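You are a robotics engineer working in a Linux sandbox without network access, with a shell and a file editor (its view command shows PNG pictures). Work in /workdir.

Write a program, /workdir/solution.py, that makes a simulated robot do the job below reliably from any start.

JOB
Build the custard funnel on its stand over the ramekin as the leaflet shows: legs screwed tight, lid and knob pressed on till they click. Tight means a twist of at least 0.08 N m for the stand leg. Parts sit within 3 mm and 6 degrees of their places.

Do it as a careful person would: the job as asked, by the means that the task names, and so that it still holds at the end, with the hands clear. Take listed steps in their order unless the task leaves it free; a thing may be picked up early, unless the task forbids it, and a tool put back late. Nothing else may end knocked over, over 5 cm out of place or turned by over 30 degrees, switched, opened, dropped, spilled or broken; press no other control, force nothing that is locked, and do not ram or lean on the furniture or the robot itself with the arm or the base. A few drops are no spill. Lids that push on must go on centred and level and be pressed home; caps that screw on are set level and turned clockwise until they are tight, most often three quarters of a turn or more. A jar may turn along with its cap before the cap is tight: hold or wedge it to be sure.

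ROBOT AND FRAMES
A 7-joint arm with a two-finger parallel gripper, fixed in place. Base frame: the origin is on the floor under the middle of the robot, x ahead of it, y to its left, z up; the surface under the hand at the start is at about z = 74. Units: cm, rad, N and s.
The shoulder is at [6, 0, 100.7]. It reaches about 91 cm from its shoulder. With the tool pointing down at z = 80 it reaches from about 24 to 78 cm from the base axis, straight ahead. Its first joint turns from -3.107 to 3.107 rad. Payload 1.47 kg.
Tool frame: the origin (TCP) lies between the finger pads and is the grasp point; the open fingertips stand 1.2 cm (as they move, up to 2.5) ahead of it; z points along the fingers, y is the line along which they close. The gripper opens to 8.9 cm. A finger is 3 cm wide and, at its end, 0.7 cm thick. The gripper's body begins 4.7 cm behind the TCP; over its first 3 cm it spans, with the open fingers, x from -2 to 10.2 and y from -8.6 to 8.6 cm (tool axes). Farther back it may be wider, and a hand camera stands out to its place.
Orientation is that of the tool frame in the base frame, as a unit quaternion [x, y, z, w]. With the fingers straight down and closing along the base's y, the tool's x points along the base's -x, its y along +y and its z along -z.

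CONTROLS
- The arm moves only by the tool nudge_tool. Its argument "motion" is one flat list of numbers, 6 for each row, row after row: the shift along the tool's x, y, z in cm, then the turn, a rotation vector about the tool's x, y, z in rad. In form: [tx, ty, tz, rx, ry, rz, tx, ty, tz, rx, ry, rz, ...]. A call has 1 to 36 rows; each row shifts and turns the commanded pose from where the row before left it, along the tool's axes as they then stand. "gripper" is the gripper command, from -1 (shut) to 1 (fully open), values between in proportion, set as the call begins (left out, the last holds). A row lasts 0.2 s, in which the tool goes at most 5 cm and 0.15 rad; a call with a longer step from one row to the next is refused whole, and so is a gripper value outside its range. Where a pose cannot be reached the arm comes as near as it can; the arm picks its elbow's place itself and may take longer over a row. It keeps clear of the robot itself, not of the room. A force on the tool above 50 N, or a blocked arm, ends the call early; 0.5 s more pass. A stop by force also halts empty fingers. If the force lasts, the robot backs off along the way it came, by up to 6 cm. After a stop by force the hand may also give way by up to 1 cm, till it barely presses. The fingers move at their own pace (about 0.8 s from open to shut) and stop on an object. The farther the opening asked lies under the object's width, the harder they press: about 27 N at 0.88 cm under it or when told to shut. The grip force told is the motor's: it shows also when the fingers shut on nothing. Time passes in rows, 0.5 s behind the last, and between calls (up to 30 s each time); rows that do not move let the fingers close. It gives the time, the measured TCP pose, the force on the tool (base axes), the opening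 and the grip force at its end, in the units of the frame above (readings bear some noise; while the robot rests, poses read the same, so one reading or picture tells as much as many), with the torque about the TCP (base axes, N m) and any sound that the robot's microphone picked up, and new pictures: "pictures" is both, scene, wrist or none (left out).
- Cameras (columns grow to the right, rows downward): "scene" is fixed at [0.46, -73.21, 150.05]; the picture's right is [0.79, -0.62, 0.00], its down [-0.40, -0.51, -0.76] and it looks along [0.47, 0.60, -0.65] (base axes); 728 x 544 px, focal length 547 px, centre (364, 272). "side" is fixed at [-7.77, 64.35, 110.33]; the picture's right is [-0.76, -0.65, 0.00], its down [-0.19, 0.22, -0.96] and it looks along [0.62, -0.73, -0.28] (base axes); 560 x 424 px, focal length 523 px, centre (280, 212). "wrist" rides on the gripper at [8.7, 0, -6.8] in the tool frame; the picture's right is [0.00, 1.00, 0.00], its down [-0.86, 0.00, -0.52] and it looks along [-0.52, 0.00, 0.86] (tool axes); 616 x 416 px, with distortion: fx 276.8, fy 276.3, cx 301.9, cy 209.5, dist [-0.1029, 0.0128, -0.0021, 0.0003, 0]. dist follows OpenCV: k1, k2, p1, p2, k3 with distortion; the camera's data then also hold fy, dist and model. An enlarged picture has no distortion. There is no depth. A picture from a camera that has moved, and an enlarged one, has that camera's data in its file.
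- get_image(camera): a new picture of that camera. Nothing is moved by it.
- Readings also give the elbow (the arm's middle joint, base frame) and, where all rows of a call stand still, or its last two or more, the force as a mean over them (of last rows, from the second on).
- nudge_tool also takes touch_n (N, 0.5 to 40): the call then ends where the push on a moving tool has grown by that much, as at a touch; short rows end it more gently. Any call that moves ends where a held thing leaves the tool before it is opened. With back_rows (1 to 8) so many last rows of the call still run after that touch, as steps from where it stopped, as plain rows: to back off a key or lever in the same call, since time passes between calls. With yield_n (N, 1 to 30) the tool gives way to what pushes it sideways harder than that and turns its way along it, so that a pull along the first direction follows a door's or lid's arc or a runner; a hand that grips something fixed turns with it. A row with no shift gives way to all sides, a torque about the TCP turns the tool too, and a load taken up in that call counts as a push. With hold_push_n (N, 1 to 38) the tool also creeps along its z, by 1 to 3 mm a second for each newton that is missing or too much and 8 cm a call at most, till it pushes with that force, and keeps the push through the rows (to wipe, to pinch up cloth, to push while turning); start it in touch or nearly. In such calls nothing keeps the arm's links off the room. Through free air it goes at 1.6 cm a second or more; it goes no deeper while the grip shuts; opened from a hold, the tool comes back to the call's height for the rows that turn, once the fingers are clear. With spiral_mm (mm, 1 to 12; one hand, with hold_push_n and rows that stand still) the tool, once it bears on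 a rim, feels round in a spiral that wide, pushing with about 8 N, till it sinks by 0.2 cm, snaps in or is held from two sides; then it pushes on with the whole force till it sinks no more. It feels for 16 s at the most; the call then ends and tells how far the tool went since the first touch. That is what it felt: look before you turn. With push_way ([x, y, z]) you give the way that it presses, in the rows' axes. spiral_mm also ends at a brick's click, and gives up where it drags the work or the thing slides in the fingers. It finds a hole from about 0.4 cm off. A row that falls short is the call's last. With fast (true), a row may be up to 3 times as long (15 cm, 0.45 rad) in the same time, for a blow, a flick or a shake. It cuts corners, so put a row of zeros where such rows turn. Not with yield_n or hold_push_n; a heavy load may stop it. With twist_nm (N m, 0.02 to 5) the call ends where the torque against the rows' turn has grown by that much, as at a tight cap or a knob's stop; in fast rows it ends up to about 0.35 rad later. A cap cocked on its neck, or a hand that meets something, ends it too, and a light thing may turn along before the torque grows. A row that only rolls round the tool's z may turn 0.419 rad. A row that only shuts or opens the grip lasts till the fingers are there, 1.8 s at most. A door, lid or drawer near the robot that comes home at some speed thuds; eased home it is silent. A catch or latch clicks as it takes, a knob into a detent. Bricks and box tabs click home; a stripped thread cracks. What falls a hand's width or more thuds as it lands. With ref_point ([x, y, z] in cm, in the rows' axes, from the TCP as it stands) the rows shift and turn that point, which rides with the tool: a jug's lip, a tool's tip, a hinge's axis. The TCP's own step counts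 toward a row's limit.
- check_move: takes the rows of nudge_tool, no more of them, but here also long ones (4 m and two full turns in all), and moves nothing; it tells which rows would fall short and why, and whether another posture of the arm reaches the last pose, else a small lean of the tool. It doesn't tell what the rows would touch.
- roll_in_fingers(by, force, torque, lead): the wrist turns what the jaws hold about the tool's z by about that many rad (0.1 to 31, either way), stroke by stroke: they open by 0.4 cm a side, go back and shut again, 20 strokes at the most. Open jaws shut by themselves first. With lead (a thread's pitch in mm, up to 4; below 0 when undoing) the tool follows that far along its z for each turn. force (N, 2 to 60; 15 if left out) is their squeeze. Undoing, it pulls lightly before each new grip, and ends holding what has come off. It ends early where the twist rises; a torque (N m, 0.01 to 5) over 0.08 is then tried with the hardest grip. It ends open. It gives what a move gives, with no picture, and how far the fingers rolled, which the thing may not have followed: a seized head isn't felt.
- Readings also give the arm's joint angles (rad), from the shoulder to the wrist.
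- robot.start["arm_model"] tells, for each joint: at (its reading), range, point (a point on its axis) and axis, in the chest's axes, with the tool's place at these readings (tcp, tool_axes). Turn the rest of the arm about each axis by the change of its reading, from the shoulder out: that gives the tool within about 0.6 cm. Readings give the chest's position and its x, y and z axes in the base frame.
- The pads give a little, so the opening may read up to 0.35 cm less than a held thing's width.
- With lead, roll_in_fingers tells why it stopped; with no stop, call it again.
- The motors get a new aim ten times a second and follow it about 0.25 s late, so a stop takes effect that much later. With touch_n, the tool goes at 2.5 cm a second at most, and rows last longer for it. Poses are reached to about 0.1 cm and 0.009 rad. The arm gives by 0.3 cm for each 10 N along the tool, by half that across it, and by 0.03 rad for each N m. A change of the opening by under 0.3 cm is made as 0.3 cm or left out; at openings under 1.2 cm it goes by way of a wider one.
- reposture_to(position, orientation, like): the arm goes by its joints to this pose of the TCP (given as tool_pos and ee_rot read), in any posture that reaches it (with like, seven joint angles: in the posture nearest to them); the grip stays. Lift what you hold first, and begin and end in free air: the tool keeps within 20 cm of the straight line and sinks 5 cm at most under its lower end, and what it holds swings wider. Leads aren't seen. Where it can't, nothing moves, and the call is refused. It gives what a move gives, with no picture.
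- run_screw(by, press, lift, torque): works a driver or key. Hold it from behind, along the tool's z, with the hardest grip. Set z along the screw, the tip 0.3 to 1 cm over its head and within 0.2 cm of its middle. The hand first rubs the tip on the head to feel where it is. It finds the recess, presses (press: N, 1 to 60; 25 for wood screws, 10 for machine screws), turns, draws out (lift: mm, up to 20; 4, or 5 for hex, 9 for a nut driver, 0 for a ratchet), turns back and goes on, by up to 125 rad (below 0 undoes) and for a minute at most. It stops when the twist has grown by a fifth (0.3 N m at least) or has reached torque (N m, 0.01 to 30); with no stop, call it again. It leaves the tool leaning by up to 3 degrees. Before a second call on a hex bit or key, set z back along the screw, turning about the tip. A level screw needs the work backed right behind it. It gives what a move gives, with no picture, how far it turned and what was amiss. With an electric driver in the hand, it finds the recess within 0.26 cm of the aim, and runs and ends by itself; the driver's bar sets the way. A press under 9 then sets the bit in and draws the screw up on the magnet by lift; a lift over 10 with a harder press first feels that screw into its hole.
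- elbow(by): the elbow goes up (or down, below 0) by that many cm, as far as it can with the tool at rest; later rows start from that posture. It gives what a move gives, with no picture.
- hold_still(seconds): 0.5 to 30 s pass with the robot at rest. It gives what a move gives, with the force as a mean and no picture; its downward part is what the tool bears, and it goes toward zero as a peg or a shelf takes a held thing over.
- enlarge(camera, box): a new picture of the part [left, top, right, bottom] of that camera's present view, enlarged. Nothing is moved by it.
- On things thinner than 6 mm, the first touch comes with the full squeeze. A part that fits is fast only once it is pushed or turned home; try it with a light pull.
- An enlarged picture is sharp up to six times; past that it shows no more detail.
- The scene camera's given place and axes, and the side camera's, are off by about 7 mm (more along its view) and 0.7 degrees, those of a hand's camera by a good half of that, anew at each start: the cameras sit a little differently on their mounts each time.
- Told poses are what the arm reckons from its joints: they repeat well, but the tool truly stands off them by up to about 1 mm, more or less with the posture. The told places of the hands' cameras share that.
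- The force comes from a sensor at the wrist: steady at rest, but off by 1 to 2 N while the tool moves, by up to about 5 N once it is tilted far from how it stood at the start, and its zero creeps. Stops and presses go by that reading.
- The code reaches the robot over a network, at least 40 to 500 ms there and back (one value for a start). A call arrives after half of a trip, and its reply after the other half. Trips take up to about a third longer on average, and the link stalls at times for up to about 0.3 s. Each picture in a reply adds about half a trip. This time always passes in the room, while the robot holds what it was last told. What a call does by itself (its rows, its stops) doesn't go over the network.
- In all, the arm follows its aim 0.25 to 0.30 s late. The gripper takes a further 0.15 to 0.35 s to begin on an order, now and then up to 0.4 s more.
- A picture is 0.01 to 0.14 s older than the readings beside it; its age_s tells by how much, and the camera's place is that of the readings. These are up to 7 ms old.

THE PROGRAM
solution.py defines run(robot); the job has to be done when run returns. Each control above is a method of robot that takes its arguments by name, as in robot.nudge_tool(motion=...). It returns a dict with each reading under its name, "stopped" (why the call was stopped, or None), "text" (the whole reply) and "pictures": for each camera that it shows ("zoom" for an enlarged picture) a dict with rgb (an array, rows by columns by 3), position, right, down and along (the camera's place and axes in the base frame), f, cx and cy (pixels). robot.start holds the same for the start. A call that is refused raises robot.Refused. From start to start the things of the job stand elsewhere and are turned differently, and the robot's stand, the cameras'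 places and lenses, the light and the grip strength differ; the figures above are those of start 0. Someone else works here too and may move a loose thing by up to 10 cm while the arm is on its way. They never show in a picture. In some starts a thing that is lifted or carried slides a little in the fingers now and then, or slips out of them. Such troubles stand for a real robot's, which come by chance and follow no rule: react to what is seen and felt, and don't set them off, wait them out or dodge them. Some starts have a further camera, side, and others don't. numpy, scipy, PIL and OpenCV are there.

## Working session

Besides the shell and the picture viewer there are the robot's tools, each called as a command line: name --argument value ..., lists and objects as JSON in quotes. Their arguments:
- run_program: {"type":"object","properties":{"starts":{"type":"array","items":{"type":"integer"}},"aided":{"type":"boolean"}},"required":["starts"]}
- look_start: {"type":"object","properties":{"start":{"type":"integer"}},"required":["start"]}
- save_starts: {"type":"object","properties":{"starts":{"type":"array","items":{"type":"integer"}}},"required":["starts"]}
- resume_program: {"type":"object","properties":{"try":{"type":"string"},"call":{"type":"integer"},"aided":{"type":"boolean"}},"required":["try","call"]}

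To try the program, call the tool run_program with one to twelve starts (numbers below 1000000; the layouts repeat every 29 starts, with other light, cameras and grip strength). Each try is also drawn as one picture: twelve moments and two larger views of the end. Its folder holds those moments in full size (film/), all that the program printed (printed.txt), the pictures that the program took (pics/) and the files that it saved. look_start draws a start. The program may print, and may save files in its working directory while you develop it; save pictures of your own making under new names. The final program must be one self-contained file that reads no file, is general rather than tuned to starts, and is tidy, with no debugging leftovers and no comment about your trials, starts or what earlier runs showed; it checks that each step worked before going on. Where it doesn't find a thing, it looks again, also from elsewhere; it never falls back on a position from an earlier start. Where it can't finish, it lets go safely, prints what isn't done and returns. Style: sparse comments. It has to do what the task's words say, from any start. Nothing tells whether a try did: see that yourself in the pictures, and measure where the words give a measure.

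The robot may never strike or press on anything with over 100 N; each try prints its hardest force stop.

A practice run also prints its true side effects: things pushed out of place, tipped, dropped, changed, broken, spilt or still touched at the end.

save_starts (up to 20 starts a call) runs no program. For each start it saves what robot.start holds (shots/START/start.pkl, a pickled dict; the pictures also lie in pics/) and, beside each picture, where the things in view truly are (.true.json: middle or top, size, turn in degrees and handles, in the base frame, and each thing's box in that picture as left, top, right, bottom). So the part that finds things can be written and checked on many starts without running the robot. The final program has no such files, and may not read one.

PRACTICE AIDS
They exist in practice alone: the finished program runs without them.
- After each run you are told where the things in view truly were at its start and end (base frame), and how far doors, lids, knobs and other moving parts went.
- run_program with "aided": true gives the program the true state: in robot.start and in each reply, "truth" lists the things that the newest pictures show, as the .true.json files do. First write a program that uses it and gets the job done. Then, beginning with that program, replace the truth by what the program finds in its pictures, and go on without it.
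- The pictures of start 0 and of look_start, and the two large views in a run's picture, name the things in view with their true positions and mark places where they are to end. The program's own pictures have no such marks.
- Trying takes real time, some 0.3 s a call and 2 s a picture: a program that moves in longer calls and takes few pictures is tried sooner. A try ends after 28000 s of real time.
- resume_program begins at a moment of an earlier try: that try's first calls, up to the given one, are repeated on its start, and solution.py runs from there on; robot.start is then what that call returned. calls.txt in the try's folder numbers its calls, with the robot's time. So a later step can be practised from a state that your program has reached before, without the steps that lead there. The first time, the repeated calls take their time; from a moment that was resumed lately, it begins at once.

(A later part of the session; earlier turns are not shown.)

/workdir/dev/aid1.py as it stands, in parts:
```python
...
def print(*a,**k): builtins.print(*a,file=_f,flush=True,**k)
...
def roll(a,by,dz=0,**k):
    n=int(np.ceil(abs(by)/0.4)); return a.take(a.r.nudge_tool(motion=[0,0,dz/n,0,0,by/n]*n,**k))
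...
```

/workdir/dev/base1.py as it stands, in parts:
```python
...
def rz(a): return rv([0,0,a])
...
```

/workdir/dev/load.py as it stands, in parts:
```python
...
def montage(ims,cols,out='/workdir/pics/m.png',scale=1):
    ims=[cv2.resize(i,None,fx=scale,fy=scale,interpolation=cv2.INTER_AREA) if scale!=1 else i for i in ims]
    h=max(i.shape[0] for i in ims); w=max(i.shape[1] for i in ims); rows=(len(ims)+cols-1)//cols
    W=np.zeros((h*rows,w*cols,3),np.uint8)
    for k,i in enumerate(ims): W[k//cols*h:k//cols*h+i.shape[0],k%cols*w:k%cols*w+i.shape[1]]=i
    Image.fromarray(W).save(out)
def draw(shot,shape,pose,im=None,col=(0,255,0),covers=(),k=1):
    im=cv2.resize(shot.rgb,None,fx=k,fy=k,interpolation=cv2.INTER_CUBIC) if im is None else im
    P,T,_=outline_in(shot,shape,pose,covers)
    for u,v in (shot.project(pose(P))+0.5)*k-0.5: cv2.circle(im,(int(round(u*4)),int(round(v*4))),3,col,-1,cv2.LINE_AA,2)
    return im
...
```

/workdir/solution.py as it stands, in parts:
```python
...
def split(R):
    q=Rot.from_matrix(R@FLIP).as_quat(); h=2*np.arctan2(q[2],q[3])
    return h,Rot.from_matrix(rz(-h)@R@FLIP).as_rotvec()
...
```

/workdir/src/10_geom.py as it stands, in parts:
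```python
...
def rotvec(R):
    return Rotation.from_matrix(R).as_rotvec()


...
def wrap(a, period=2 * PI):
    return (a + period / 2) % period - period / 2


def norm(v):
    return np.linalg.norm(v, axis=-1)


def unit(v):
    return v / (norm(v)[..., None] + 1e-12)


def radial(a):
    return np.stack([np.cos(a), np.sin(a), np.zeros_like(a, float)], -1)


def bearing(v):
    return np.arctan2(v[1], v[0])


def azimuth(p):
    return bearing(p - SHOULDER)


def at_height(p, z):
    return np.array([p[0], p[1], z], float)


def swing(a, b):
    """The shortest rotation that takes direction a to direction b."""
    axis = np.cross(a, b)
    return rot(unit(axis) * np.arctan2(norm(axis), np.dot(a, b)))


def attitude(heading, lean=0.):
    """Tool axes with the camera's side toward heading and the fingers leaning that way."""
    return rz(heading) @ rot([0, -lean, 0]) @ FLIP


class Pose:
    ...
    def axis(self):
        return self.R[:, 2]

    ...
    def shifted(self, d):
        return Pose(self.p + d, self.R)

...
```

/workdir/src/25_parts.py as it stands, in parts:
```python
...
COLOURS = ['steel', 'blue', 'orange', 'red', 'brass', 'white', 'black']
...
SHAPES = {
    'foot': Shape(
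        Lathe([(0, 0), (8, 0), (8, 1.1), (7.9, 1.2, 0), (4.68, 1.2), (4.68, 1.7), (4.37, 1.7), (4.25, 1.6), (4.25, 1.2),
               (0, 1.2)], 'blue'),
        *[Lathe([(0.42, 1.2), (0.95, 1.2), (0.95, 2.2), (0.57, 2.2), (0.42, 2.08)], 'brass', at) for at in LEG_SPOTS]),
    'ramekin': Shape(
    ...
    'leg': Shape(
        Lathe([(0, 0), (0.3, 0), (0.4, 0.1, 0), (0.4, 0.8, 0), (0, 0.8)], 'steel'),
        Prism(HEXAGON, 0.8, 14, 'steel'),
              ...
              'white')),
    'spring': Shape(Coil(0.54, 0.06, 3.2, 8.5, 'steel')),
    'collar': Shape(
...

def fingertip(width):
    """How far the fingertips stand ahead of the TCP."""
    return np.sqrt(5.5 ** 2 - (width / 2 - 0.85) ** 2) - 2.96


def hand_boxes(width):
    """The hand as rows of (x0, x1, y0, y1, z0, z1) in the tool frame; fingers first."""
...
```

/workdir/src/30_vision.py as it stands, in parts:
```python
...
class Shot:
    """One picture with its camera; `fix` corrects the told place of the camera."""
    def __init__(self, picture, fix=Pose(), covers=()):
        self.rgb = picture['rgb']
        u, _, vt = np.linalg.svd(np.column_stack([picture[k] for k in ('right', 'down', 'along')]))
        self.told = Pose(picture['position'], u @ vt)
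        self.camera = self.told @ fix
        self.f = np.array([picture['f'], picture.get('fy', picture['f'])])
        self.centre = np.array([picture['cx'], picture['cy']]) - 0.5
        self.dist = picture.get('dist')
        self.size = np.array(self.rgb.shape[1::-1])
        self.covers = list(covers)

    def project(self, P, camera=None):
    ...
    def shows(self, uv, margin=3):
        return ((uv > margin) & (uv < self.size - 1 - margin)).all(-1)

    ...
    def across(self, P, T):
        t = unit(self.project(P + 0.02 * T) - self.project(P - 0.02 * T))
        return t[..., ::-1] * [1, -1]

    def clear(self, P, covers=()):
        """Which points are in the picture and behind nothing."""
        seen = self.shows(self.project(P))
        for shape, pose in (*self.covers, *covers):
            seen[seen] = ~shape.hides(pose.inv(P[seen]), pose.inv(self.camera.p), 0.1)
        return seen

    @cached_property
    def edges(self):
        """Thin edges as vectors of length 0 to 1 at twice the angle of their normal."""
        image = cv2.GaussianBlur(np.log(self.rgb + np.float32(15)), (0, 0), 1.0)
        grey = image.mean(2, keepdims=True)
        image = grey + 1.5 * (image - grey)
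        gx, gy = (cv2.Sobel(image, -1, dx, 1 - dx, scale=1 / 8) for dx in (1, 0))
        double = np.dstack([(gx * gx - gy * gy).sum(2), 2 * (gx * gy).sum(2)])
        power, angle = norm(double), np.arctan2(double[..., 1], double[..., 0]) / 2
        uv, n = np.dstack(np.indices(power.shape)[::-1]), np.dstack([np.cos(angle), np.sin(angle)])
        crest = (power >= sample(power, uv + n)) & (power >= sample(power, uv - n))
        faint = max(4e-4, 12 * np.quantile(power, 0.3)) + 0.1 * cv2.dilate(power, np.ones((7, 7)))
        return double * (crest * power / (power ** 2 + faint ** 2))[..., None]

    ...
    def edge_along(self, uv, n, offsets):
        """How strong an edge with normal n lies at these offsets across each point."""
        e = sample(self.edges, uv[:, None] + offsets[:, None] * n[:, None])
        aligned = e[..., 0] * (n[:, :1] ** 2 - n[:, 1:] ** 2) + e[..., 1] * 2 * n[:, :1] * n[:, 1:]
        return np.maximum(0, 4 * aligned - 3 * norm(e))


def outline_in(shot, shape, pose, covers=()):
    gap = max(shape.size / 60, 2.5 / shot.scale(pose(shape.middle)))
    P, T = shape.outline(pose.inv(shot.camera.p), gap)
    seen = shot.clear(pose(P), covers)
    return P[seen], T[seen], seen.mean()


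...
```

View /workdir/pics/m.png

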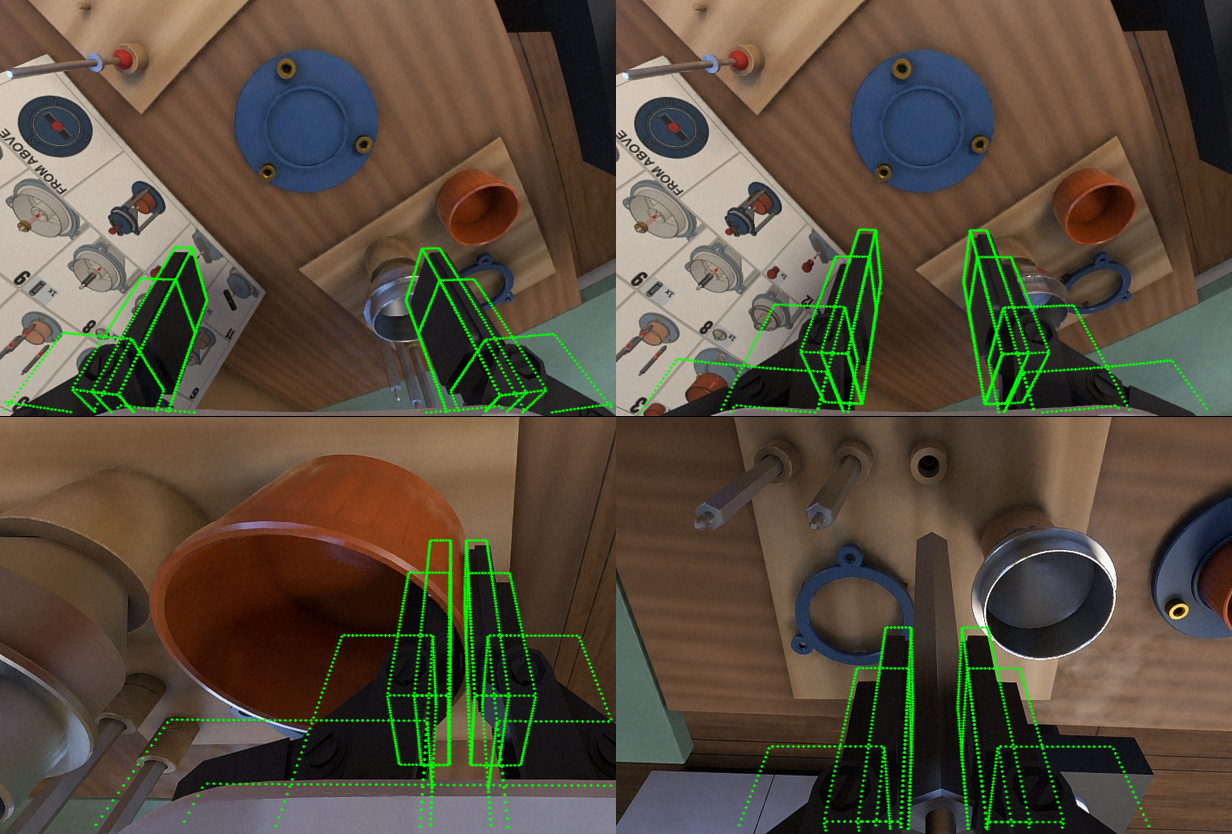

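```bash
cd /workdir && cat > src/20_solids.py <<'E'
# ---------------------------------------------------------------- shapes

class Prism:
    """An upright prism on a convex polygon."""

    def __init__(self, corners, z0, z1, colour='steel'):
        self.corners = np.array([[x, y, 0.] for x, y in corners])
        self.z, self.colour = (z0, z1), colour
        self.step = np.roll(self.corners, -1, 0) - self.corners
        self.normal = unit(np.cross(self.step, UP))

    def span(self, P, way, margin=0.):
        """Where the rays P + t * way, t from 0 to 1, enter and leave."""
        normals = np.r_[self.normal, [UP, -UP]]
        limits = np.r_[(self.corners * self.normal).sum(1), self.z[1], -self.z[0]] - margin
        rate = way @ normals.T + 1e-9
        t = (limits - P @ normals.T) / rate
        return np.where(rate < 0, t, 0).max(1).clip(0), np.where(rate > 0, t, 1).min(1).clip(None, 1)

    def hides(self, P, eye):
        enter, leave = self.span(P, eye - P, 0.02)
        return enter < leave

    @staticmethod
    def line(p, d, gap):
        n = max(1, int(norm(d) / gap + 0.5))
        return p + (np.arange(n)[:, None] + 0.5) / n * d

    def edges(self, eye, gap):
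        z0, z1 = self.z
        front = ((eye - self.corners) * self.normal).sum(1) > 0
        for k, (c, d) in enumerate(zip(self.corners, self.step)):
            for p, way, seen in ((c + z0 * UP, d, front[k] or eye[2] < z0), (c + z1 * UP, d, front[k] or eye[2] > z1),
                                 (c + z0 * UP, (z1 - z0) * UP, front[k] or front[k - 1])):
                if seen:
                    P = self.line(p, way, gap)
                    yield P, np.tile(unit(way), (len(P), 1))

    def faces(self, gap):
        z0, z1 = self.z
        for c, d, n in zip(self.corners, self.step, self.normal):
            P = (self.line(c, d, gap)[:, None] + self.line(z0 * UP, (z1 - z0) * UP, gap)).reshape(-1, 3)
            yield P, np.tile(n, (len(P), 1))
        low, high = self.corners.min(0), self.corners.max(0)
        P = (self.line(low, (high - low) * EX, gap)[:, None] + self.line(0, (high - low) * EY, gap)).reshape(-1, 3)
        for z, n in ((z0, -UP), (z1, UP)):
            yield P + z * UP, np.tile(n, (len(P), 1))


def box(x0, x1, y0, y1, z0, z1, colour='steel'):
    return Prism([(x0, y0), (x1, y0), (x1, y1), (x0, y1)], z0, z1, colour)


class Lathe:
    """A solid of revolution. Profile rows are (r, z) or, for a corner that shows no edge, (r, z, 0)."""
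    CELL = 0.02

    def __init__(self, profile, colour='steel', at=(0, 0, 0)):
        self.rz = np.array([q[:2] for q in profile], float)
        self.sharp = [len(q) == 2 for q in profile]
        self.at, self.colour = np.array(at, float), colour
        self.step = np.roll(self.rz, -1, 0) - self.rz
        self.normal = unit(self.step[:, ::-1] * [1, -1])
        (_, z0), (r, z1) = self.rz.min(0), self.rz.max(0)
        self.bounds, self.low = box(-r, r, -r, r, z0, z1), np.array([-0.2, z0 - 0.2])
        cells = np.round((self.rz - self.low) / self.CELL).astype(np.int32)
        cells[self.rz[:, 0] == 0, 0] = 0
        grid = cv2.fillPoly(np.zeros(cells.max(0)[::-1] + 10, np.uint8), [cells], 1)
        self.grid = cv2.erode(grid, np.ones((5, 5))).astype(bool)

    def hides(self, P, eye):
        P, way = P - self.at, eye - P
        enter, leave = self.bounds.span(P, way)
        hit = enter < leave
        if hit.any():
            steps = int(((leave - enter) * norm(way))[hit].max() / 0.1) + 2
            Q = P[hit] + np.linspace(enter[hit], leave[hit], steps)[..., None] * way[hit]
            i = ((np.hypot(Q[..., 0], Q[..., 1]) - self.low[0]) / self.CELL + 0.5).astype(int)
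            j = ((Q[..., 2] - self.low[1]) / self.CELL + 0.5).astype(int)
            hit[hit] = self.grid[j, np.minimum(i, self.grid.shape[1] - 1)].any(0)
        return hit

    @staticmethod
    def circle(r, gap):
        return radial(np.linspace(0, 2 * PI, max(10, int(2 * PI * r / gap)), endpoint=False))

    def edges(self, eye, gap):
        eye = eye - self.at
        for k, (r, z) in enumerate(self.rz):
            (nr, nz), (dr, dz) = self.normal[k], self.step[k]
            if r > 0:
                U = self.circle(r, gap)
                before, after = [n[0] * (U @ eye - r) + n[1] * (eye[2] - z) > 0 for n in self.normal[[k - 1, k]]]
                U = U[before | after if self.sharp[k] else before != after]
                yield r * U + z * UP + self.at, U[:, [1, 0, 2]] * [-1, 1, 0]
            if nr > 0.05:
                c = (r - nz * (eye[2] - z) / nr) / (norm(eye[:2]) + 1e-9)
                n = int(np.hypot(dr, dz) / gap + 0.5)
                if abs(c) < 1 and n:
                    s = (np.arange(n)[:, None] + 0.5) / n
                    for u in radial(bearing(eye) + np.arccos(c) * np.array([-1, 1])):
                        yield (r + s * dr) * u + (z + s * dz) * UP + self.at, np.tile(unit(dr * u + dz * UP), (n, 1))

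    def faces(self, gap):
        for q, d, n in zip(self.rz, self.step, self.normal):
            count = int(norm(d) / gap + 0.7)
            for s in (np.arange(count) + 0.5) / max(count, 1):
                r, z = q + s * d
                if r > 0:
                    U = self.circle(r, gap)
                    yield r * U + z * UP + self.at, n[0] * U + n[1] * UP


def cylinder(r, z0, z1, colour='steel'):
    return Lathe([(0, z0), (r, z0), (r, z1), (0, z1)], colour)


class Coil:
    """A wire helix; it hides nothing."""
    colour = 'steel'

    def __init__(self, radius, wire, height, turns):
        self.radius, self.wire, self.height, self.turns = radius, wire, height, turns

    def hides(self, P, eye):
        return np.zeros(len(P), bool)

    def curve(self, gap):
        s = np.linspace(0, 1, int(2 * PI * self.radius * self.turns / gap))
        a, rise = 2 * PI * self.turns * s, self.height - 2 * self.wire
        P = self.radius * radial(a) + (self.wire + rise * s)[:, None] * UP
        return P, unit(2 * PI * self.turns * self.radius * radial(a + PI / 2) + rise * UP)

    def edges(self, eye, gap):
        P, T = self.curve(2 * gap)
        for side in (-1, 1):
            yield P + side * self.wire * unit(np.cross(T, eye - P)), T

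    def faces(self, gap):
        P, _ = self.curve(gap)
        yield P, unit(P * [1, 1, 0])


class Shape:
    """Solids in one frame; a part's origin lies at the bottom of its axis as it is fitted."""

    def __init__(self, *solids, gap=0.4):
        self.solids, self.gap = solids, gap

    @cached_property
    def cloud(self):
        return np.concatenate([P for s in self.solids for eye in ([1e3, 1, 1e3], [-1e3, -1, -1e3])
                               for P, _ in s.edges(np.array(eye), 1.5 * self.gap)] +
                              [P for s in self.solids for P, _ in s.faces(2 * self.gap)])

    @cached_property
    def middle(self):
        return UP * (self.cloud[:, 2].min() + self.cloud[:, 2].max()) / 2

    @cached_property
    def size(self):
        return np.ptp(self.cloud, axis=0).max()


class Thing:
    """A shape at a pose."""

    def __init__(self, shape, pose):
        self.shape, self.pose = shape, pose

    @property
    def cloud(self):
        return self.pose(self.shape.cloud)

    @property
    def middle(self):
        return self.pose(self.shape.middle)

    def moved(self, motion):
        return Thing(self.shape, motion @ self.pose)

    def hides(self, P, eye):
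        back = self.pose.inv
        P, eye = back(P), back(eye)
        return np.any([s.hides(P, eye) for s in self.shape.solids], 0)

    def outline(self, eye, gap):
        """Points and tangents of the edges that face that eye."""
        found = [e for s in self.shape.solids for e in s.edges(self.pose.inv(eye), gap)]
        P, T = map(np.concatenate, zip(*found))
        seen = ~self.hides(self.pose(P), eye)
        return self.pose(P[seen]), T[seen] @ self.pose.R.T

    def skin(self, eye, gap):
        """Points and colours of the faces that this eye sees."""
        found = [(P, N, np.full(len(P), COLOURS.index(s.colour))) for s in self.shape.solids for P, N in s.faces(gap)]
        P, N, colour = map(np.concatenate, zip(*found))
        front = (unit(self.pose.inv(eye) - P) * N).sum(1) > 0.25
        P, colour = self.pose(P[front]), colour[front]
        seen = ~self.hides(P, eye)
        return P[seen], colour[seen]


E
python3 - <<'E'
s=open('/workdir/src/25_parts.py').read()
s=s.replace("Coil(0.54, 0.06, 3.2, 8.5, 'steel')","Coil(0.54, 0.06, 3.2, 8.5)").replace(", 'steel')",")")
s=s.replace("""}


def fingertip""","""}
LEAFLET = Shape(box(-0.05, 0.05, -21, 21, 0, 29.7, 'white'), gap=1.0)
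HOLDERS = {'leg': Shape(cylinder(1.25, 0, 2.9)), 'plunger': Shape(cylinder(1.4, 0, 2.2)),
           'funnel': Shape(cylinder(3.9, -0.3, 4.4))}


def fingertip""")
open('/workdir/src/25_parts.py','w').write(s)
s=open('/workdir/src/30_vision.py').read()
a=s.index("    def clear(self"); b=s.index("    @cached_property\n    def edges")
s=s[:a]+'''    def clear(self, P, covers=()):
        """Which points are in the picture and behind nothing."""
        seen = self.shows(self.project(P))
        for thing in (*self.covers, *covers):
            if seen.any():
                seen[seen] = ~thing.hides(P[seen], self.camera.p)
        return seen

    def outline(self, things, covers=(), fine=60):
        """Visible edge points of these things, their tangents, and which share of all they are."""
        found = []
        for thing in things:
            gap = max(min(thing.shape.size, 0.7 * self.size[1] / self.scale(thing.middle)) / fine,
                      2.5 / self.scale(thing.middle))
            P, T = thing.outline(self.camera.p, gap)
            found.append((P, T, self.clear(P, [t for t in (*things, *covers) if t is not thing])))
        P, T, seen = map(np.concatenate, zip(*found))
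        return P[seen], T[seen], seen.mean()

'''+s[b:]
a=s.index("def outline_in")
s=s[:a].rstrip()+'''

    def edges_near(self, radius):
        """For each of eight directions, how much more of an edge lies within that radius than for the others."""
        if radius not in self.widened:
            a = np.arange(8) * PI / 4
            maps = np.maximum(0, 3 * self.edges @ np.array([np.cos(a), np.sin(a)], np.float32)
                              - 2 * norm(self.edges)[..., None])
            disc = cv2.getStructuringElement(cv2.MORPH_ELLIPSE, (2 * radius + 1,) * 2)
            maps = np.array([cv2.blur(cv2.dilate(m, disc), (radius | 1,) * 2) for m in np.moveaxis(maps, -1, 0).copy()])
            self.widened[radius] = (maps - 0.7 * maps.mean(0)).astype(np.float16)
        return self.widened[radius]

    def pick(self, maps, layer, P):
        uv = self.project(P)
        u, v = np.moveaxis(np.clip(uv + 0.5, 0, self.size - 1).astype(int), -1, 0)
        return maps[layer, v, u] * self.shows(uv).astype(np.float32)


def thinned(count, *arrays):
    pick = np.linspace(0, len(arrays[0]) - 1, min(count, len(arrays[0]))).astype(int)
    return [a[pick] for a in arrays]


def match(thing, shots, shifts, step, covers=()):
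    """How well the thing agrees with the shots at each of these shifts, to within about a step."""
    total, weight = np.zeros(len(shifts)), 0.4
    for shot in shots:
        P, T, share = shot.outline([thing], covers, 30)
        if len(P) < 8:
            continue
        P, T = thinned(70, P, T)
        n = shot.across(P, T)
        layer = np.round(np.arctan2(n[:, 1], n[:, 0]) / PI * 8).astype(int) % 8
        radius = int(np.clip(0.6 * step * shot.scale(thing.middle) + 0.5, 1, 25))
        score = shot.pick(shot.edges_near(radius), layer, P + shifts[:, None]).mean(1)
        P, colour = thing.skin(shot.camera.p, thing.shape.size / 12)
        seen = shot.clear(P, covers) & (colour > 0)
        if seen.any():
            P, colour = thinned(30, P[seen], colour[seen])
            score += 0.5 * shot.pick(shot.colours, colour, P + shifts[:, None]).mean(1)
        total, weight = total + share * score, weight + share
    return total / weight


def rate(things, shots, covers=()):
    """Which share of the visible outline lies on edges, and which share of the faces has its colour."""
    edge, tint = [], []
    for shot in shots:
        P, T, _ = shot.outline(things, covers)
        if len(P) >= 8:
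            width = max(1.5, 0.05 * shot.scale(P.mean(0)))
            edge += list(shot.edge_along(shot.project(P), shot.across(P, T), np.linspace(-width, width, 9)).max(1))
        for thing in things:
            P, colour = thing.skin(shot.camera.p, thing.shape.size / 12)
            seen = shot.clear(P, [t for t in (*things, *covers) if t is not thing]) & (colour > 0)
            tint += list(shot.pick(shot.colours, colour[seen], P[seen]))
    return np.sum(edge) / (len(edge) + 10), (np.sum(tint) + 0.5) / (len(tint) + 1)


def fit(things, shots, spread, reach, frame=None, covers=(), mount=None):
    """The motion that draws the things' outline onto the edges of the shots.

    spread: how far they may be off, as shifts and turns in `frame` (else about the first one's middle).
    reach: how far off the edges may lie at first. mount: the like of spread for the camera's own place."""
    frame = frame or Pose(things[0].middle)
    spread = np.r_[spread, mount or []]
    x, free = np.zeros(len(spread)), np.flatnonzero(spread)

    def state(x):
        return frame @ Pose(x[:3], rot(x[3:6])) @ frame.inv, Pose(x[6:9], rot(x[9:])) if mount else Pose()

    for k, sigma in enumerate(np.geomspace(reach, min(reach, 0.03), 12)):
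        motion, fix = state(x)
        if k % 4 == 0:
            outlines = [shot.outline([t.moved(motion) for t in things], covers) for shot in shots]
            outlines = [(motion.inv(P), T @ motion.R, share) for P, T, share in outlines]
        nudged = [state(x + 1e-4 * np.eye(len(x))[i]) for i in free]
        H, g = np.diag(spread[free] ** -2.), -x[free] / spread[free] ** 2
        for shot, (P, T, share) in zip(shots, outlines):
            if len(P) < 8:
                continue
            scale = shot.scale(P.mean(0))
            width = max(1.0, sigma * scale)
            uv, n = shot.project(motion(P), shot.camera @ fix), shot.across(motion(P), T @ motion.R.T)
            offsets = 0.7 * np.arange(-int(4 * width), int(4 * width) + 1)
            w = shot.edge_along(uv, n, offsets) * np.exp(-0.5 * (offsets / width) ** 2)
            miss = w @ offsets / (w.sum(1) + 1e-6)
            trust = w.sum(1) / (w.sum(1) + 0.5) * 30 * share ** 0.5 / len(P) / ((0.02 * scale) ** 2 + (0.4 * width) ** 2)
            J = np.array([((shot.project(m(P), shot.camera @ f) - uv) * n).sum(1) / 1e-4 for m, f in nudged])
            H, g = H + J * trust @ J.T, g + J * trust @ miss
        x[free] += np.linalg.solve(H, g)
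    return state(x) if mount else state(x)[0]


'''
s=s.replace("self.covers = list(covers)","self.covers, self.widened = list(covers), {}")
open('/workdir/src/30_vision.py','w').write(s)
s=open('/workdir/dev/load.py').read()
a=s.index("def draw"); b=s.index("NAMES=")
s=s[:a]+'''def draw(shot,things,im=None,col=(0,255,0),covers=(),k=1):
    im=cv2.resize(shot.rgb,None,fx=k,fy=k,interpolation=cv2.INTER_CUBIC) if im is None else im
    if not isinstance(things,list): things=[things]
    for t in things:
        P,T,_=shot.outline([t],covers)
        for u,v in (shot.project(P)+0.5)*k-0.5: cv2.circle(im,(int(round(u*4)),int(round(v*4))),2,col,-1,cv2.LINE_AA,2)
    return im
'''+s[b:]
open('/workdir/dev/load.py','w').write(s)
E
cat > src/40_arm.py <<'E'
# ---------------------------------------------------------------- the arm

class Trouble(Exception):
    """A step went otherwise than planned; it is tried afresh."""


def polar(pose):
    """A tool pose as radius, azimuth, height, heading from the azimuth, and swing off the vertical."""
    tip = swing(-UP, pose.axis)
    a, heading = azimuth(pose.p), bearing((tip.T @ pose.R)[:, 0])
    return np.r_[norm((pose.p - SHOULDER)[:2]), a, pose.p[2], wrap(heading - a), rotvec(tip) @ rz(a)]


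def from_polar(q):
    return Pose(at_height(SHOULDER + q[0] * radial(q[1]), q[2]), rz(q[1]) @ rot(q[4:]) @ attitude(q[3]))


def wrist_of(pose):
    flange = pose.p - 24.7 * pose.axis
    inward = SHOULDER + 15 * UP - flange
    return flange + 7.6 * unit(inward - inward @ pose.axis * pose.axis)


def reachable(pose):
    wrist = wrist_of(pose) - SHOULDER
    inner = 12.5 + 10 * norm(pose.axis[:2])
    return norm(wrist) < 63.3 and norm(wrist[:2]) > inner and abs(polar(pose)[3]) < 2.5


def steps_along(curve, stride=4.0, turn=0.13):
    """Poses along curve(0..1) that lie at most a row apart."""
    poses = [curve(s) for s in np.linspace(0, 1, 17)]
    rows = max(max(norm(b.p - a.p) / stride, norm(rotvec(a.R.T @ b.R)) / turn) for a, b in zip(poses, poses[1:]))
    n = int(16 * rows) + 1
    marks = np.arange(1, n + 1) / n if n < 3 else np.r_[0.4, np.arange(1, n), n - 0.4, n] / n
    return [curve(s) for s in marks]


def straight(a, b, stride=4.0):
    w = rotvec(a.R.T @ b.R)
    return steps_along(lambda s: Pose(a.p + s * (b.p - a.p), a.R @ rot(s * w)), stride)


class Arm:
    def __init__(self, robot):
        self.robot, self.fix = robot, Pose()
        self.read(robot.start)
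        self.lens = Shot(robot.get_image(camera='wrist')['pictures']['wrist'])
        self.mount = self.tool.inv @ self.lens.told

    def read(self, reply):
        self.tool = Pose(reply['tool_pos'], Rotation.from_quat(reply['ee_rot']).as_matrix())
        self.width, self.roll = reply['width'], reply['joint angles'][6]
        self.force, self.torque = np.array(reply['wrist_force']), np.array(reply['ft_torque'])
        self.stopped, self.text = reply.get('stopped'), reply.get('text', '')

    def follow(self, poses, **options):
        """Runs through these poses; True if nothing stopped it."""
        for first in range(0, len(poses), 36):
            path = [self.tool] + poses[first:first + 36]
            rows = [np.r_[a.inv(b.p), rotvec(a.R.T @ b.R)] for a, b in zip(path, path[1:])]
            self.read(self.robot.nudge_tool(motion=np.ravel(rows).tolist(), **options))
            if self.stopped:
                return False
        return True

    def line(self, pose, stride=4.0, **options):
        return self.follow(straight(self.tool, pose, stride), **options)

    def grip(self, width):
        self.follow([self.tool], gripper=float(np.clip(width / 4.45 - 1, -1, 1)))

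    def rest(self):
        self.follow([self.tool] * 3)

    def swing_to(self, goal):
        """The way round the shoulder, which keeps the wrist off its stops."""
        a, b = polar(self.tool), polar(goal)
        a[3] = wrap(a[3] + self.roll) - self.roll
        a[2] = b[2]
        return steps_along(lambda s: from_polar(a + s * (b - a)))

    def fingers(self):
        return Thing(Shape(*[box(*b) for b in hand_boxes(self.width)[:9] + 0.06 * np.array([-1, 1] * 3)]), self.tool)

    def shoot(self, points=None):
        """A picture of the hand camera, enlarged on these points if there are any."""
        frame = None
        if points is not None:
            uv = self.lens.project(points, self.tool @ self.mount @ self.fix)
            size = self.lens.size
            half = size * np.clip((np.ptp(uv, axis=0) / size).max() * 0.55, 1 / 12, 0.5)
            centre = np.clip((uv.min(0) + uv.max(0)) / 2, half, size - half)
            frame = np.r_[centre - half, centre + half].round().astype(int).tolist()
        if frame and frame[2] - frame[0] < 0.85 * self.lens.size[0]:
            picture = self.robot.enlarge(camera='wrist', box=frame)['pictures']['zoom']
        else:
            picture = self.robot.get_image(camera='wrist')['pictures']['wrist']
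        return Shot(picture, self.fix, [self.fingers()])


E
cat > /tmp/a.py <<'E'
exec(open('dev/load.py').read())
import time
ims=[]
for s in (2,5,6,7,9,10,11,13,17):
    T={}
    for f in glob.glob(f'shots/{s}/pics/*.true.json'):
        for t in json.load(open(f)): T.setdefault(t['name'],t)
    st=pickle.load(open(f'shots/{s}/start.pkl','rb')); sh=Shot(st['pictures']['scene'])
    t=T['funnel leaflet']; a=np.radians(t['yaw']+90)
    th=Thing(LEAFLET,Pose(at_height(np.array(t['centre'])-9.6*radial(a),74),rz(a)@rot([0,.47,0])))
    t0=time.time()
    th2=th.moved(fit([th],[sh],[3,3,1,.1,.1,.1],2))
    print(s,th2.pose.p-th.pose.p,np.degrees(th2.pose.tilt),rate([th2],[sh]),time.time()-t0)
    ims.append(draw(sh,th2))
montage(ims[:6],3,scale=.7)
E
python3 /tmp/a.py
```

```text
Traceback (most recent call last):
  File "/tmp/a.py", line 7, in <module>
    for t in json.load(open(f)): T.setdefault(t['name'],t)
                                              ~^^^^^^^^
TypeError: string indices must be integers, not 'str'
```

View /workdir/pics/m.png

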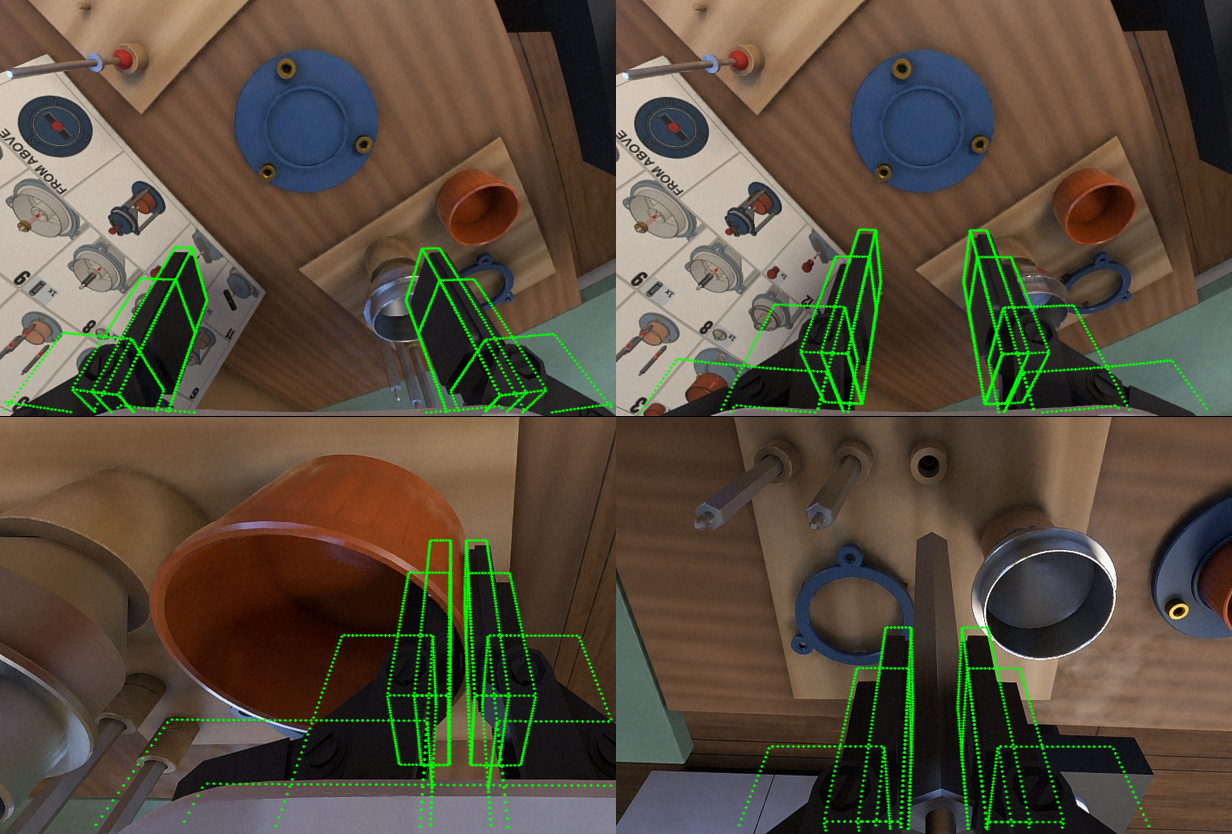

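```bash
cd /workdir && cat >> dev/load.py <<'E'
def shot_truth(s):
    T={}
    for f in glob.glob(f'/workdir/shots/{s}/pics/*.true.json'):
        d=json.load(open(f)); d=d if isinstance(d,list) else d.get('things',d)
        for t in d:
            if not any(np.allclose(u['centre'],t['centre']) for u in T.get(t['name'],[])): T.setdefault(t['name'],[]).append(t)
    return T
E
python3 - <<'E'
s=open('/tmp/a.py').read()
a=s.index("    T={}"); b=s.index("    st=")
s=s[:a]+"    T={k:v[0] for k,v in shot_truth(s).items()}\n"+s[b:]
open('/tmp/a.py','w').write(s)
E
python3 /tmp/a.py
```

```text
2 [-0.517  0.246  2.15 ] 30.869886939785484 (np.float64(0.7722756264248011), np.float32(0.86780566)) 0.10181593894958496
5 [-0.595 -0.669  1.716] 30.55023124590125 (np.float64(0.6373882430819997), np.float32(0.8223834)) 0.07877588272094727
6 [-0.64  -0.096  0.97 ] 30.924678074754183 (np.float64(0.7276495202177228), np.float32(0.68573505)) 0.07082533836364746
7 [-1.306 -0.555  1.607] 30.418830963471247 (np.float64(0.7160481109014187), np.float32(0.870778)) 0.07600879669189453
9 [-3.014 -0.943  3.216] 29.730180373253233 (np.float64(0.644901903490272), np.float32(0.82769656)) 0.0723876953125
10 [-2.291 -1.18   0.73 ] 30.97306551471816 (np.float64(0.7306505692537539), np.float32(0.8742355)) 0.0741732120513916
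11 [-1.699 -0.586  1.117] 30.773114703148956 (np.float64(0.6250505136486805), np.float32(0.81922877)) 0.07160425186157227
13 [-1.232 -0.373  2.355] 30.265943966818597 (np.float64(0.7519389815542223), np.float32(0.8384075)) 0.07191634178161621
17 [-0.264  0.428  1.059] 30.350338340177366 (np.float64(0.6148785019032337), np.float32(0.8078513)) 0.07317924499511719
```

```bash
cd /workdir && df -h . | tail -1 && head -8 runs/011_start0/calls.txt | cut -c1-200 && sed -i "s/LEAFLET = Shape(box(-0.05, 0.05, -21, 21, 0, 29.7, 'white'), gap=1.0)/LEAFLET = Shape(box(-0.05, 0.05, -21, 21, 0.6, 30.8, 'white'), gap=1.0)/" src/25_parts.py && cat > src/35_search.py <<'E'
def grid(radius, step):
    line = step * np.arange(-int(radius / step), int(radius / step) + 1)
    return np.array([(x, y, 0) for x in line for y in line])


def has_colour(thing, shots, radius):
    colour = COLOURS.index(thing.shape.solids[0].colour)
    P = thing.pose.p + grid(radius, 0.5) + min(thing.shape.middle[2], 3) * UP
    return not colour or np.sort(np.mean([s.pick(s.colours, colour, P) for s in shots], 0))[-3] > 0.25


def scan(shape, stances, shots, centre, radius, step, covers=(), allowed=None):
    """Likely places of the shape round a centre, as (score, thing), the best first."""
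    half = min(radius, max(4, 4 * step))
    shifts, found = grid(half + step / 2, step), []
    for tile in at_height(centre, 0) + grid(radius + 0.99 * half, 2 * half):
        near = shifts if allowed is None else shifts[allowed(tile + shifts)]
        things = [Thing(shape, stance.shifted(tile)) for stance in stances]
        if norm((tile - centre)[:2]) > radius + half / 2 or not len(near) or not has_colour(things[0], shots, half):
            continue
        scores = np.array([match(thing, shots, near, step, covers) for thing in things])
        for _ in range(3):
            i, j = np.unravel_index(scores.argmax(), scores.shape)
            found.append((scores[i, j], things[i].moved(Pose(near[j]))))
            scores[:, norm(near - near[j]) < min(shape.size, 3)] = -1
    best = []
    for score, thing in sorted(found, key=lambda f: -f[0]):
        if score > 0 and all(norm(thing.middle - t.middle) > min(shape.size, 3) for _, t in best):
            best.append((score, thing))
    return best


E
cat > dev/hook.py <<'E'
# ---- dev harness
import pickle as _pk, builtins as _b, time as _time, traceback as _tb
np.set_printoptions(precision=2,suppress=True,linewidth=220)
_out=open('out.txt','w')
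def log(*a): _b.print(*a,file=_out,flush=True)
class Spy:
    def __init__(s,robot,n=0):
        s.r=robot; s.start=robot.start; s.Refused=robot.Refused; s.n=n; s.rec=[]; s.last=robot.start; s.tag=''; s.T={}; s.see(robot.start)
    def see(s,d):
        new={}
        for t in d.get('truth') or []: new.setdefault(t['name'],[]).append(t)
        s.T.update(new)
    def __getattr__(s,name):
        def call(**k):
            d=getattr(s.r,name)(**k); s.n+=1; s.see(d)
            if 'tool_pos' in d: s.last=d
            for cam,p in (d.get('pictures') or {}).items():
                p['id']=f'{s.n:03d}_{cam}'
                s.rec.append(dict(id=p['id'],tag=s.tag,p=s.last['tool_pos'],q=s.last['ee_rot'],w=s.last['width'],truth=d.get('truth'),cam=k.get('camera')))
            if name not in('get_image','enlarge'):
                extra=[l for l in d['text'].split('\n') if l.split(':')[0] not in ('clock','tool_pos','ee_rot','wrist_force','ft_torque','width','grasp_force','joint angles','elbow','chest position','chest axes',"joints allow a turn about the tool's z of")]
                o={a:b for a,b in k.items() if a!='motion'}
                log(f"  #{s.n} t{d.get('clock')} n{len(k.get('motion',[]))//6}",o or '',np.array(d.get('tool_pos',0)),'F',np.array(d.get('wrist_force',0)),'Mz',d.get('ft_torque',[0]*3)[2],'w',d.get('width'),'j',np.array(d.get('joint angles',[0]*7))[[2,4,5,6]],extra or '')
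            return d
        return call
    def save(s): _pk.dump(s.rec,open('log.pkl','wb'))
E
cat > build.py <<'E'
import sys,glob
s=''.join(open(f).read() for f in sorted(glob.glob('/workdir/src/*.py'))).rstrip()+'\n'
for f in sys.argv[1:]: s+='\n\n'+open(f).read()
open('/workdir/solution.py','w').write(s); compile(s,'solution.py','exec'); print(len(s.split('\n')),'lines')
E
cat > dev/r_survey.py <<'E'
def run(robot):
    robot=Spy(robot); arm=Arm(robot)
    try:
        arm.line(Pose(at_height(arm.tool.p,110),arm.tool.R))
        robot.tag='scene'; scene=Shot(robot.get_image(camera='scene')['pictures']['scene'])
        t0=_time.time()
        c=scan(SHAPES['foot'],[Pose(TABLE*UP,rz(a)) for a in np.arange(4)*PI/6],[scene],SHOULDER,66,1.0,allowed=lambda P:norm((P-SHOULDER)[:,:2])>22)
        log([(round(s,2),t.pose.p) for s,t in c[:3]],robot.T['stand foot'][0]['centre'],_time.time()-t0)
        F=np.array(robot.T['stand foot'][0]['centre']); a0=azimuth(F)
        sg=np.sign(azimuth(arm.tool.p)-a0)
        for k,d in enumerate(np.array([0.75,0.25,-0.25,-0.75])*sg):
            g=Pose(at_height(SHOULDER+48*radial(a0+d),110),attitude(a0+d,0.5))
            arm.follow(arm.swing_to(g))
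            if k==0: arm.read(robot.elbow(by=15))
            robot.tag='wide'; arm.shoot()
        B=np.array(robot.T['finger bar'][0]['centre']); a=azimuth(B)
        for d in (-9,9):
            R=attitude(a,0.35); C=at_height(B+d*radial(a+PI/2)+0*radial(a),0)
            g=Pose(at_height(C-6*radial(a),101),R)
            while not reachable(g): g=g.shifted(-radial(a))
            arm.follow(arm.swing_to(g)); robot.tag='board'; arm.shoot()
    finally: robot.save()
E
python3 build.py dev/hook.py dev/r_survey.py
```

```text
/dev/vda        252G  1.7G   80G   3% /
1 1.0 s nudge_tool
2 5.1 s reposture_to
3 6.7 s nudge_tool
4 6.8 s enlarge
5 8.5 s nudge_tool
6 8.6 s enlarge
7 12.7 s nudge_tool
8 12.7 s enlarge
745 lines
```

run_program --starts '[3,8,9,12]' --aided true

```text
start 3: the program crashed; ended at 16 s after 13 calls; force stops 0; side effects: none; picture: runs/012_start3/film.png
truly, at the start (base frame, cm): stand foot middle [39.6, -4.5, 75.1], turned -90.0 degrees; orange ramekin middle [32.6, 12.5, 77.3], turned 161.0 degrees; stand ring middle [43.1, 28.1, 76.3], turned -89.0 degrees; steel funnel middle [50.0, 13.0, 80.8], turned -89.0 degrees; plunger middle [57.1, -20.9, 82.4], turned -92.0 degrees; strainer disc middle [32.8, -25.3, 76.6], turned -163.0 degrees; coil spring middle [62.5, -42.6, 74.6], turned -92.0 degrees; spring collar middle [56.6, -33.9, 76.1], turned -92.0 degrees; finger bar middle [48.2, -31.5, 76.2], turned -92.0 degrees; stand leg middle [57.1, 33.5, 82.7], turned -89.0 degrees; stand leg middle [57.2, 27.5, 82.7], turned -89.0 degrees; stand leg middle [57.3, 21.5, 82.7], turned -89.0 degrees; funnel lid middle [51.3, -42.8, 76.1], turned 175.0 degrees; plunger knob middle [64.8, -40.1, 75.5], turned -178.0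 degrees; funnel stand board middle [45.8, 21.7, 76.7], turned -89.0 degrees
truly, at the end (base frame, cm): stand foot middle [39.6, -4.5, 75.1], turned -90.0 degrees; orange ramekin middle [32.6, 12.5, 77.3], turned 161.0 degrees; stand ring middle [43.1, 28.1, 76.3], turned -89.0 degrees; steel funnel middle [50.0, 13.0, 80.8], turned -89.0 degrees; plunger middle [57.1, -20.9, 82.4], turned -92.0 degrees; strainer disc middle [32.8, -25.3, 76.6], turned -163.0 degrees; coil spring middle [62.5, -42.6, 74.6], turned -92.0 degrees; spring collar middle [56.6, -33.9, 76.1], turned -92.0 degrees; finger bar middle [48.2, -31.5, 76.2], turned -92.0 degrees; stand leg middle [57.1, 33.5, 82.7], turned -89.0 degrees; stand leg middle [57.2, 27.5, 82.7], turned -89.0 degrees; stand leg middle [57.3, 21.5, 82.7], turned -89.0 degrees; funnel lid middle [51.3, -42.8, 76.1], turned 175.0 degrees; plunger knob middle [64.8, -40.1, 75.5], turned -178.0 degrees; funnel valve board middle [45.2, -31.4, 75.6], turned -92.0 degrees
Traceback (most recent call last):
  File "solution.py", line 743, in run
    arm.follow(arm.swing_to(g)); robot.tag='board'; arm.shoot()
    ~~~~~~~~~~^^^^^^^^^^^^^^^^^
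  File "solution.py", line 655, in follow
    self.read(self.robot.nudge_tool(motion=np.ravel(rows).tolist(), **options))
              ~~~~~~~~~~~~~~~~~~~~~^^^^^^^^^^^^^^^^^^^^^^^^^^^^^^^^^^^^^^^^^^^
  File "solution.py", line 709, in call
    d=getattr(s.r,name)(**k); s.n+=1; s.see(d)
Refused: row 1 steps farther than a row can; nothing moved

start 8: the program crashed; ended at 17 s after 13 calls; force stops 0; side effects: none; picture: runs/012_start8/film.png
truly, at the start (base frame, cm): stand foot middle [48.7, -10.7, 75.1], turned -112.0 degrees; orange ramekin middle [33.3, 9.7, 77.3], turned 35.0 degrees; stand ring middle [42.6, 24.9, 76.3], turned -91.0 degrees; steel funnel middle [48.7, 9.4, 80.8], turned -91.0 degrees; plunger middle [57.2, -30.0, 82.4], turned -93.0 degrees; strainer disc middle [32.9, -30.7, 76.6], turned 159.0 degrees; coil spring middle [51.1, -53.0, 76.5], turned -158.0 degrees; spring collar middle [56.5, -43.0, 76.1], turned -93.0 degrees; finger bar middle [48.1, -40.6, 76.2], turned -93.0 degrees; stand leg middle [56.7, 29.5, 82.7], turned -91.0 degrees; stand leg middle [56.6, 23.6, 82.7], turned -91.0 degrees; stand leg middle [56.4, 17.6, 82.7], turned -91.0 degrees; funnel lid middle [31.1, -46.9, 76.1], turned -2.0 degrees; plunger knob middle [68.8, -48.2, 75.2], turned -80.0 degrees; funnel valve board middle [45.1, -40.5, 75.6], turned -93.0 degrees
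truly, at the end (base frame, cm): stand foot middle [48.7, -10.7, 75.1], turned -112.0 degrees; orange ramekin middle [33.3, 9.7, 77.3], turned 35.0 degrees; stand ring middle [42.6, 24.9, 76.3], turned -91.0 degrees; steel funnel middle [48.7, 9.4, 80.8], turned -91.0 degrees; plunger middle [57.2, -30.0, 82.4], turned -93.0 degrees; strainer disc middle [32.9, -30.7, 76.6], turned 159.0 degrees; coil spring middle [51.1, -53.0, 76.5], turned -158.0 degrees; spring collar middle [56.5, -43.0, 76.1], turned -93.0 degrees; finger bar middle [48.1, -40.6, 76.2], turned -93.0 degrees; stand leg middle [56.7, 29.5, 82.7], turned -91.0 degrees; stand leg middle [56.6, 23.6, 82.7], turned -91.0 degrees; stand leg middle [56.4, 17.6, 82.7], turned -91.0 degrees; funnel lid middle [31.1, -46.9, 76.1], turned -2.0 degrees; plunger knob middle [68.8, -48.2, 75.2], turned -80.0 degrees; funnel stand board middle [45.0, 18.3, 76.7], turned -91.0 degrees
Traceback (most recent call last):
  File "solution.py", line 743, in run
    arm.follow(arm.swing_to(g)); robot.tag='board'; arm.shoot()
    ~~~~~~~~~~^^^^^^^^^^^^^^^^^
  File "solution.py", line 655, in follow
    self.read(self.robot.nudge_tool(motion=np.ravel(rows).tolist(), **options))
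              ~~~~~~~~~~~~~~~~~~~~~^^^^^^^^^^^^^^^^^^^^^^^^^^^^^^^^^^^^^^^^^^^
  File "solution.py", line 709, in call
    d=getattr(s.r,name)(**k); s.n+=1; s.see(d)
Refused: row 1 steps farther than a row can; nothing moved

start 9: the program crashed; ended at 18 s after 13 calls; force stops 0; side effects: none; picture: runs/012_start9/film.png
truly, at the start (base frame, cm): stand foot middle [34.0, 40.8, 75.1], turned 64.0 degrees; orange ramekin middle [10.8, 44.8, 77.3], turned 123.0 degrees; stand ring middle [6.4, 61.1, 76.3], turned -44.0 degrees; steel funnel middle [22.0, 55.1, 80.8], turned -44.0 degrees; plunger middle [53.0, 34.9, 82.4], turned -47.0 degrees; strainer disc middle [42.8, 24.9, 76.6], turned -162.0 degrees; coil spring middle [37.9, 11.1, 76.5], turned 151.0 degrees; spring collar middle [61.9, 25.4, 76.1], turned -47.0 degrees; finger bar middle [54.4, 21.1, 76.2], turned -47.0 degrees; stand leg middle [12.5, 74.6, 82.7], turned -44.0 degrees; stand leg middle [16.9, 70.5, 82.7], turned -44.0 degrees; stand leg middle [21.2, 66.3, 82.7], turned -44.0 degrees; funnel lid middle [70.7, 21.0, 76.0], turned -23.0 degrees; plunger knob middle [63.7, 10.7, 76.4], turned 174.0 degrees; funnel valve board middle [52.2, 19.0, 75.6], turned -47.0 degrees; funnel leaflet middle [59.5, 54.8, 87.3], turned -37.0 degrees
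truly, at the end (base frame, cm): stand foot middle [34.0, 40.8, 75.1], turned 64.0 degrees; orange ramekin middle [10.8, 44.8, 77.3], turned 123.0 degrees; stand ring middle [6.4, 61.1, 76.3], turned -44.0 degrees; steel funnel middle [22.0, 55.1, 80.8], turned -44.0 degrees; plunger middle [53.0, 34.9, 82.4], turned -47.0 degrees; strainer disc middle [42.8, 24.9, 76.6], turned -162.0 degrees; coil spring middle [37.9, 11.1, 76.5], turned 151.0 degrees; spring collar middle [61.9, 25.4, 76.1], turned -47.0 degrees; finger bar middle [54.4, 21.1, 76.2], turned -47.0 degrees; stand leg middle [12.5, 74.6, 82.7], turned -44.0 degrees; stand leg middle [16.9, 70.5, 82.7], turned -44.0 degrees; stand leg middle [21.2, 66.3, 82.7], turned -44.0 degrees; funnel lid middle [70.7, 21.0, 76.0], turned -23.0 degrees; plunger knob middle [63.7, 10.7, 76.4], turned 174.0 degrees; funnel stand board middle [12.8, 58.4, 76.7], turned -44.0 degrees
Traceback (most recent call last):
  File "solution.py", line 743, in run
    arm.follow(arm.swing_to(g)); robot.tag='board'; arm.shoot()
    ~~~~~~~~~~^^^^^^^^^^^^^^^^^
  File "solution.py", line 655, in follow
    self.read(self.robot.nudge_tool(motion=np.ravel(rows).tolist(), **options))
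              ~~~~~~~~~~~~~~~~~~~~~^^^^^^^^^^^^^^^^^^^^^^^^^^^^^^^^^^^^^^^^^^^
  File "solution.py", line 709, in call
    d=getattr(s.r,name)(**k); s.n+=1; s.see(d)
Refused: row 1 steps farther than a row can; nothing moved

start 12: the program crashed; ended at 18 s after 13 calls; force stops 0; side effects: none; picture: runs/012_start12/film.png
truly, at the start (base frame, cm): stand foot middle [35.2, -15.3, 75.1], turned 118.0 degrees; orange ramekin middle [28.4, 5.1, 77.3], turned -92.0 degrees; stand ring middle [36.4, 20.3, 76.3], turned -92.0 degrees; steel funnel middle [42.4, 4.8, 80.8], turned -92.0 degrees; plunger middle [51.8, -32.5, 82.4], turned -91.0 degrees; strainer disc middle [28.4, -37.5, 76.6], turned 149.0 degrees; coil spring middle [60.3, -40.8, 75.6], turned -53.0 degrees; spring collar middle [51.6, -45.5, 76.1], turned -91.0 degrees; finger bar middle [43.1, -43.3, 76.2], turned -91.0 degrees; stand leg middle [50.6, 24.8, 82.7], turned -92.0 degrees; stand leg middle [50.4, 18.8, 82.7], turned -92.0 degrees; stand leg middle [50.2, 12.8, 82.7], turned -92.0 degrees; funnel lid middle [31.4, -51.5, 76.1], turned -112.0 degrees; plunger knob middle [46.4, -52.0, 76.4], turned 179.0 degrees; funnel valve board middle [40.1, -43.3, 75.6], turned -91.0 degrees
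truly, at the end (base frame, cm): stand foot middle [35.2, -15.3, 75.1], turned 118.0 degrees; orange ramekin middle [28.4, 5.1, 77.3], turned -92.0 degrees; stand ring middle [36.4, 20.3, 76.3], turned -92.0 degrees; steel funnel middle [42.4, 4.8, 80.8], turned -92.0 degrees; plunger middle [51.8, -32.5, 82.4], turned -91.0 degrees; strainer disc middle [28.4, -37.5, 76.6], turned 149.0 degrees; coil spring middle [60.3, -40.8, 75.6], turned -53.0 degrees; spring collar middle [51.6, -45.5, 76.1], turned -91.0 degrees; finger bar middle [43.1, -43.3, 76.2], turned -91.0 degrees; stand leg middle [50.6, 24.8, 82.7], turned -92.0 degrees; stand leg middle [50.4, 18.8, 82.7], turned -92.0 degrees; stand leg middle [50.2, 12.8, 82.7], turned -92.0 degrees; funnel lid middle [31.4, -51.5, 76.1], turned -112.0 degrees; plunger knob middle [46.4, -52.0, 76.4], turned 179.0 degrees; funnel stand board middle [38.7, 13.7, 76.7], turned -92.0 degrees; funnel leaflet middle [73.1, -14.9, 87.3], turned -82.0 degrees
Traceback (most recent call last):
  File "solution.py", line 743, in run
    arm.follow(arm.swing_to(g)); robot.tag='board'; arm.shoot()
    ~~~~~~~~~~^^^^^^^^^^^^^^^^^
  File "solution.py", line 655, in follow
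    self.read(self.robot.nudge_tool(motion=np.ravel(rows).tolist(), **options))
              ~~~~~~~~~~~~~~~~~~~~~^^^^^^^^^^^^^^^^^^^^^^^^^^^^^^^^^^^^^^^^^^^
  File "solution.py", line 709, in call
    d=getattr(s.r,name)(**k); s.n+=1; s.see(d)
Refused: row 1 steps farther than a row can; nothing moved
```

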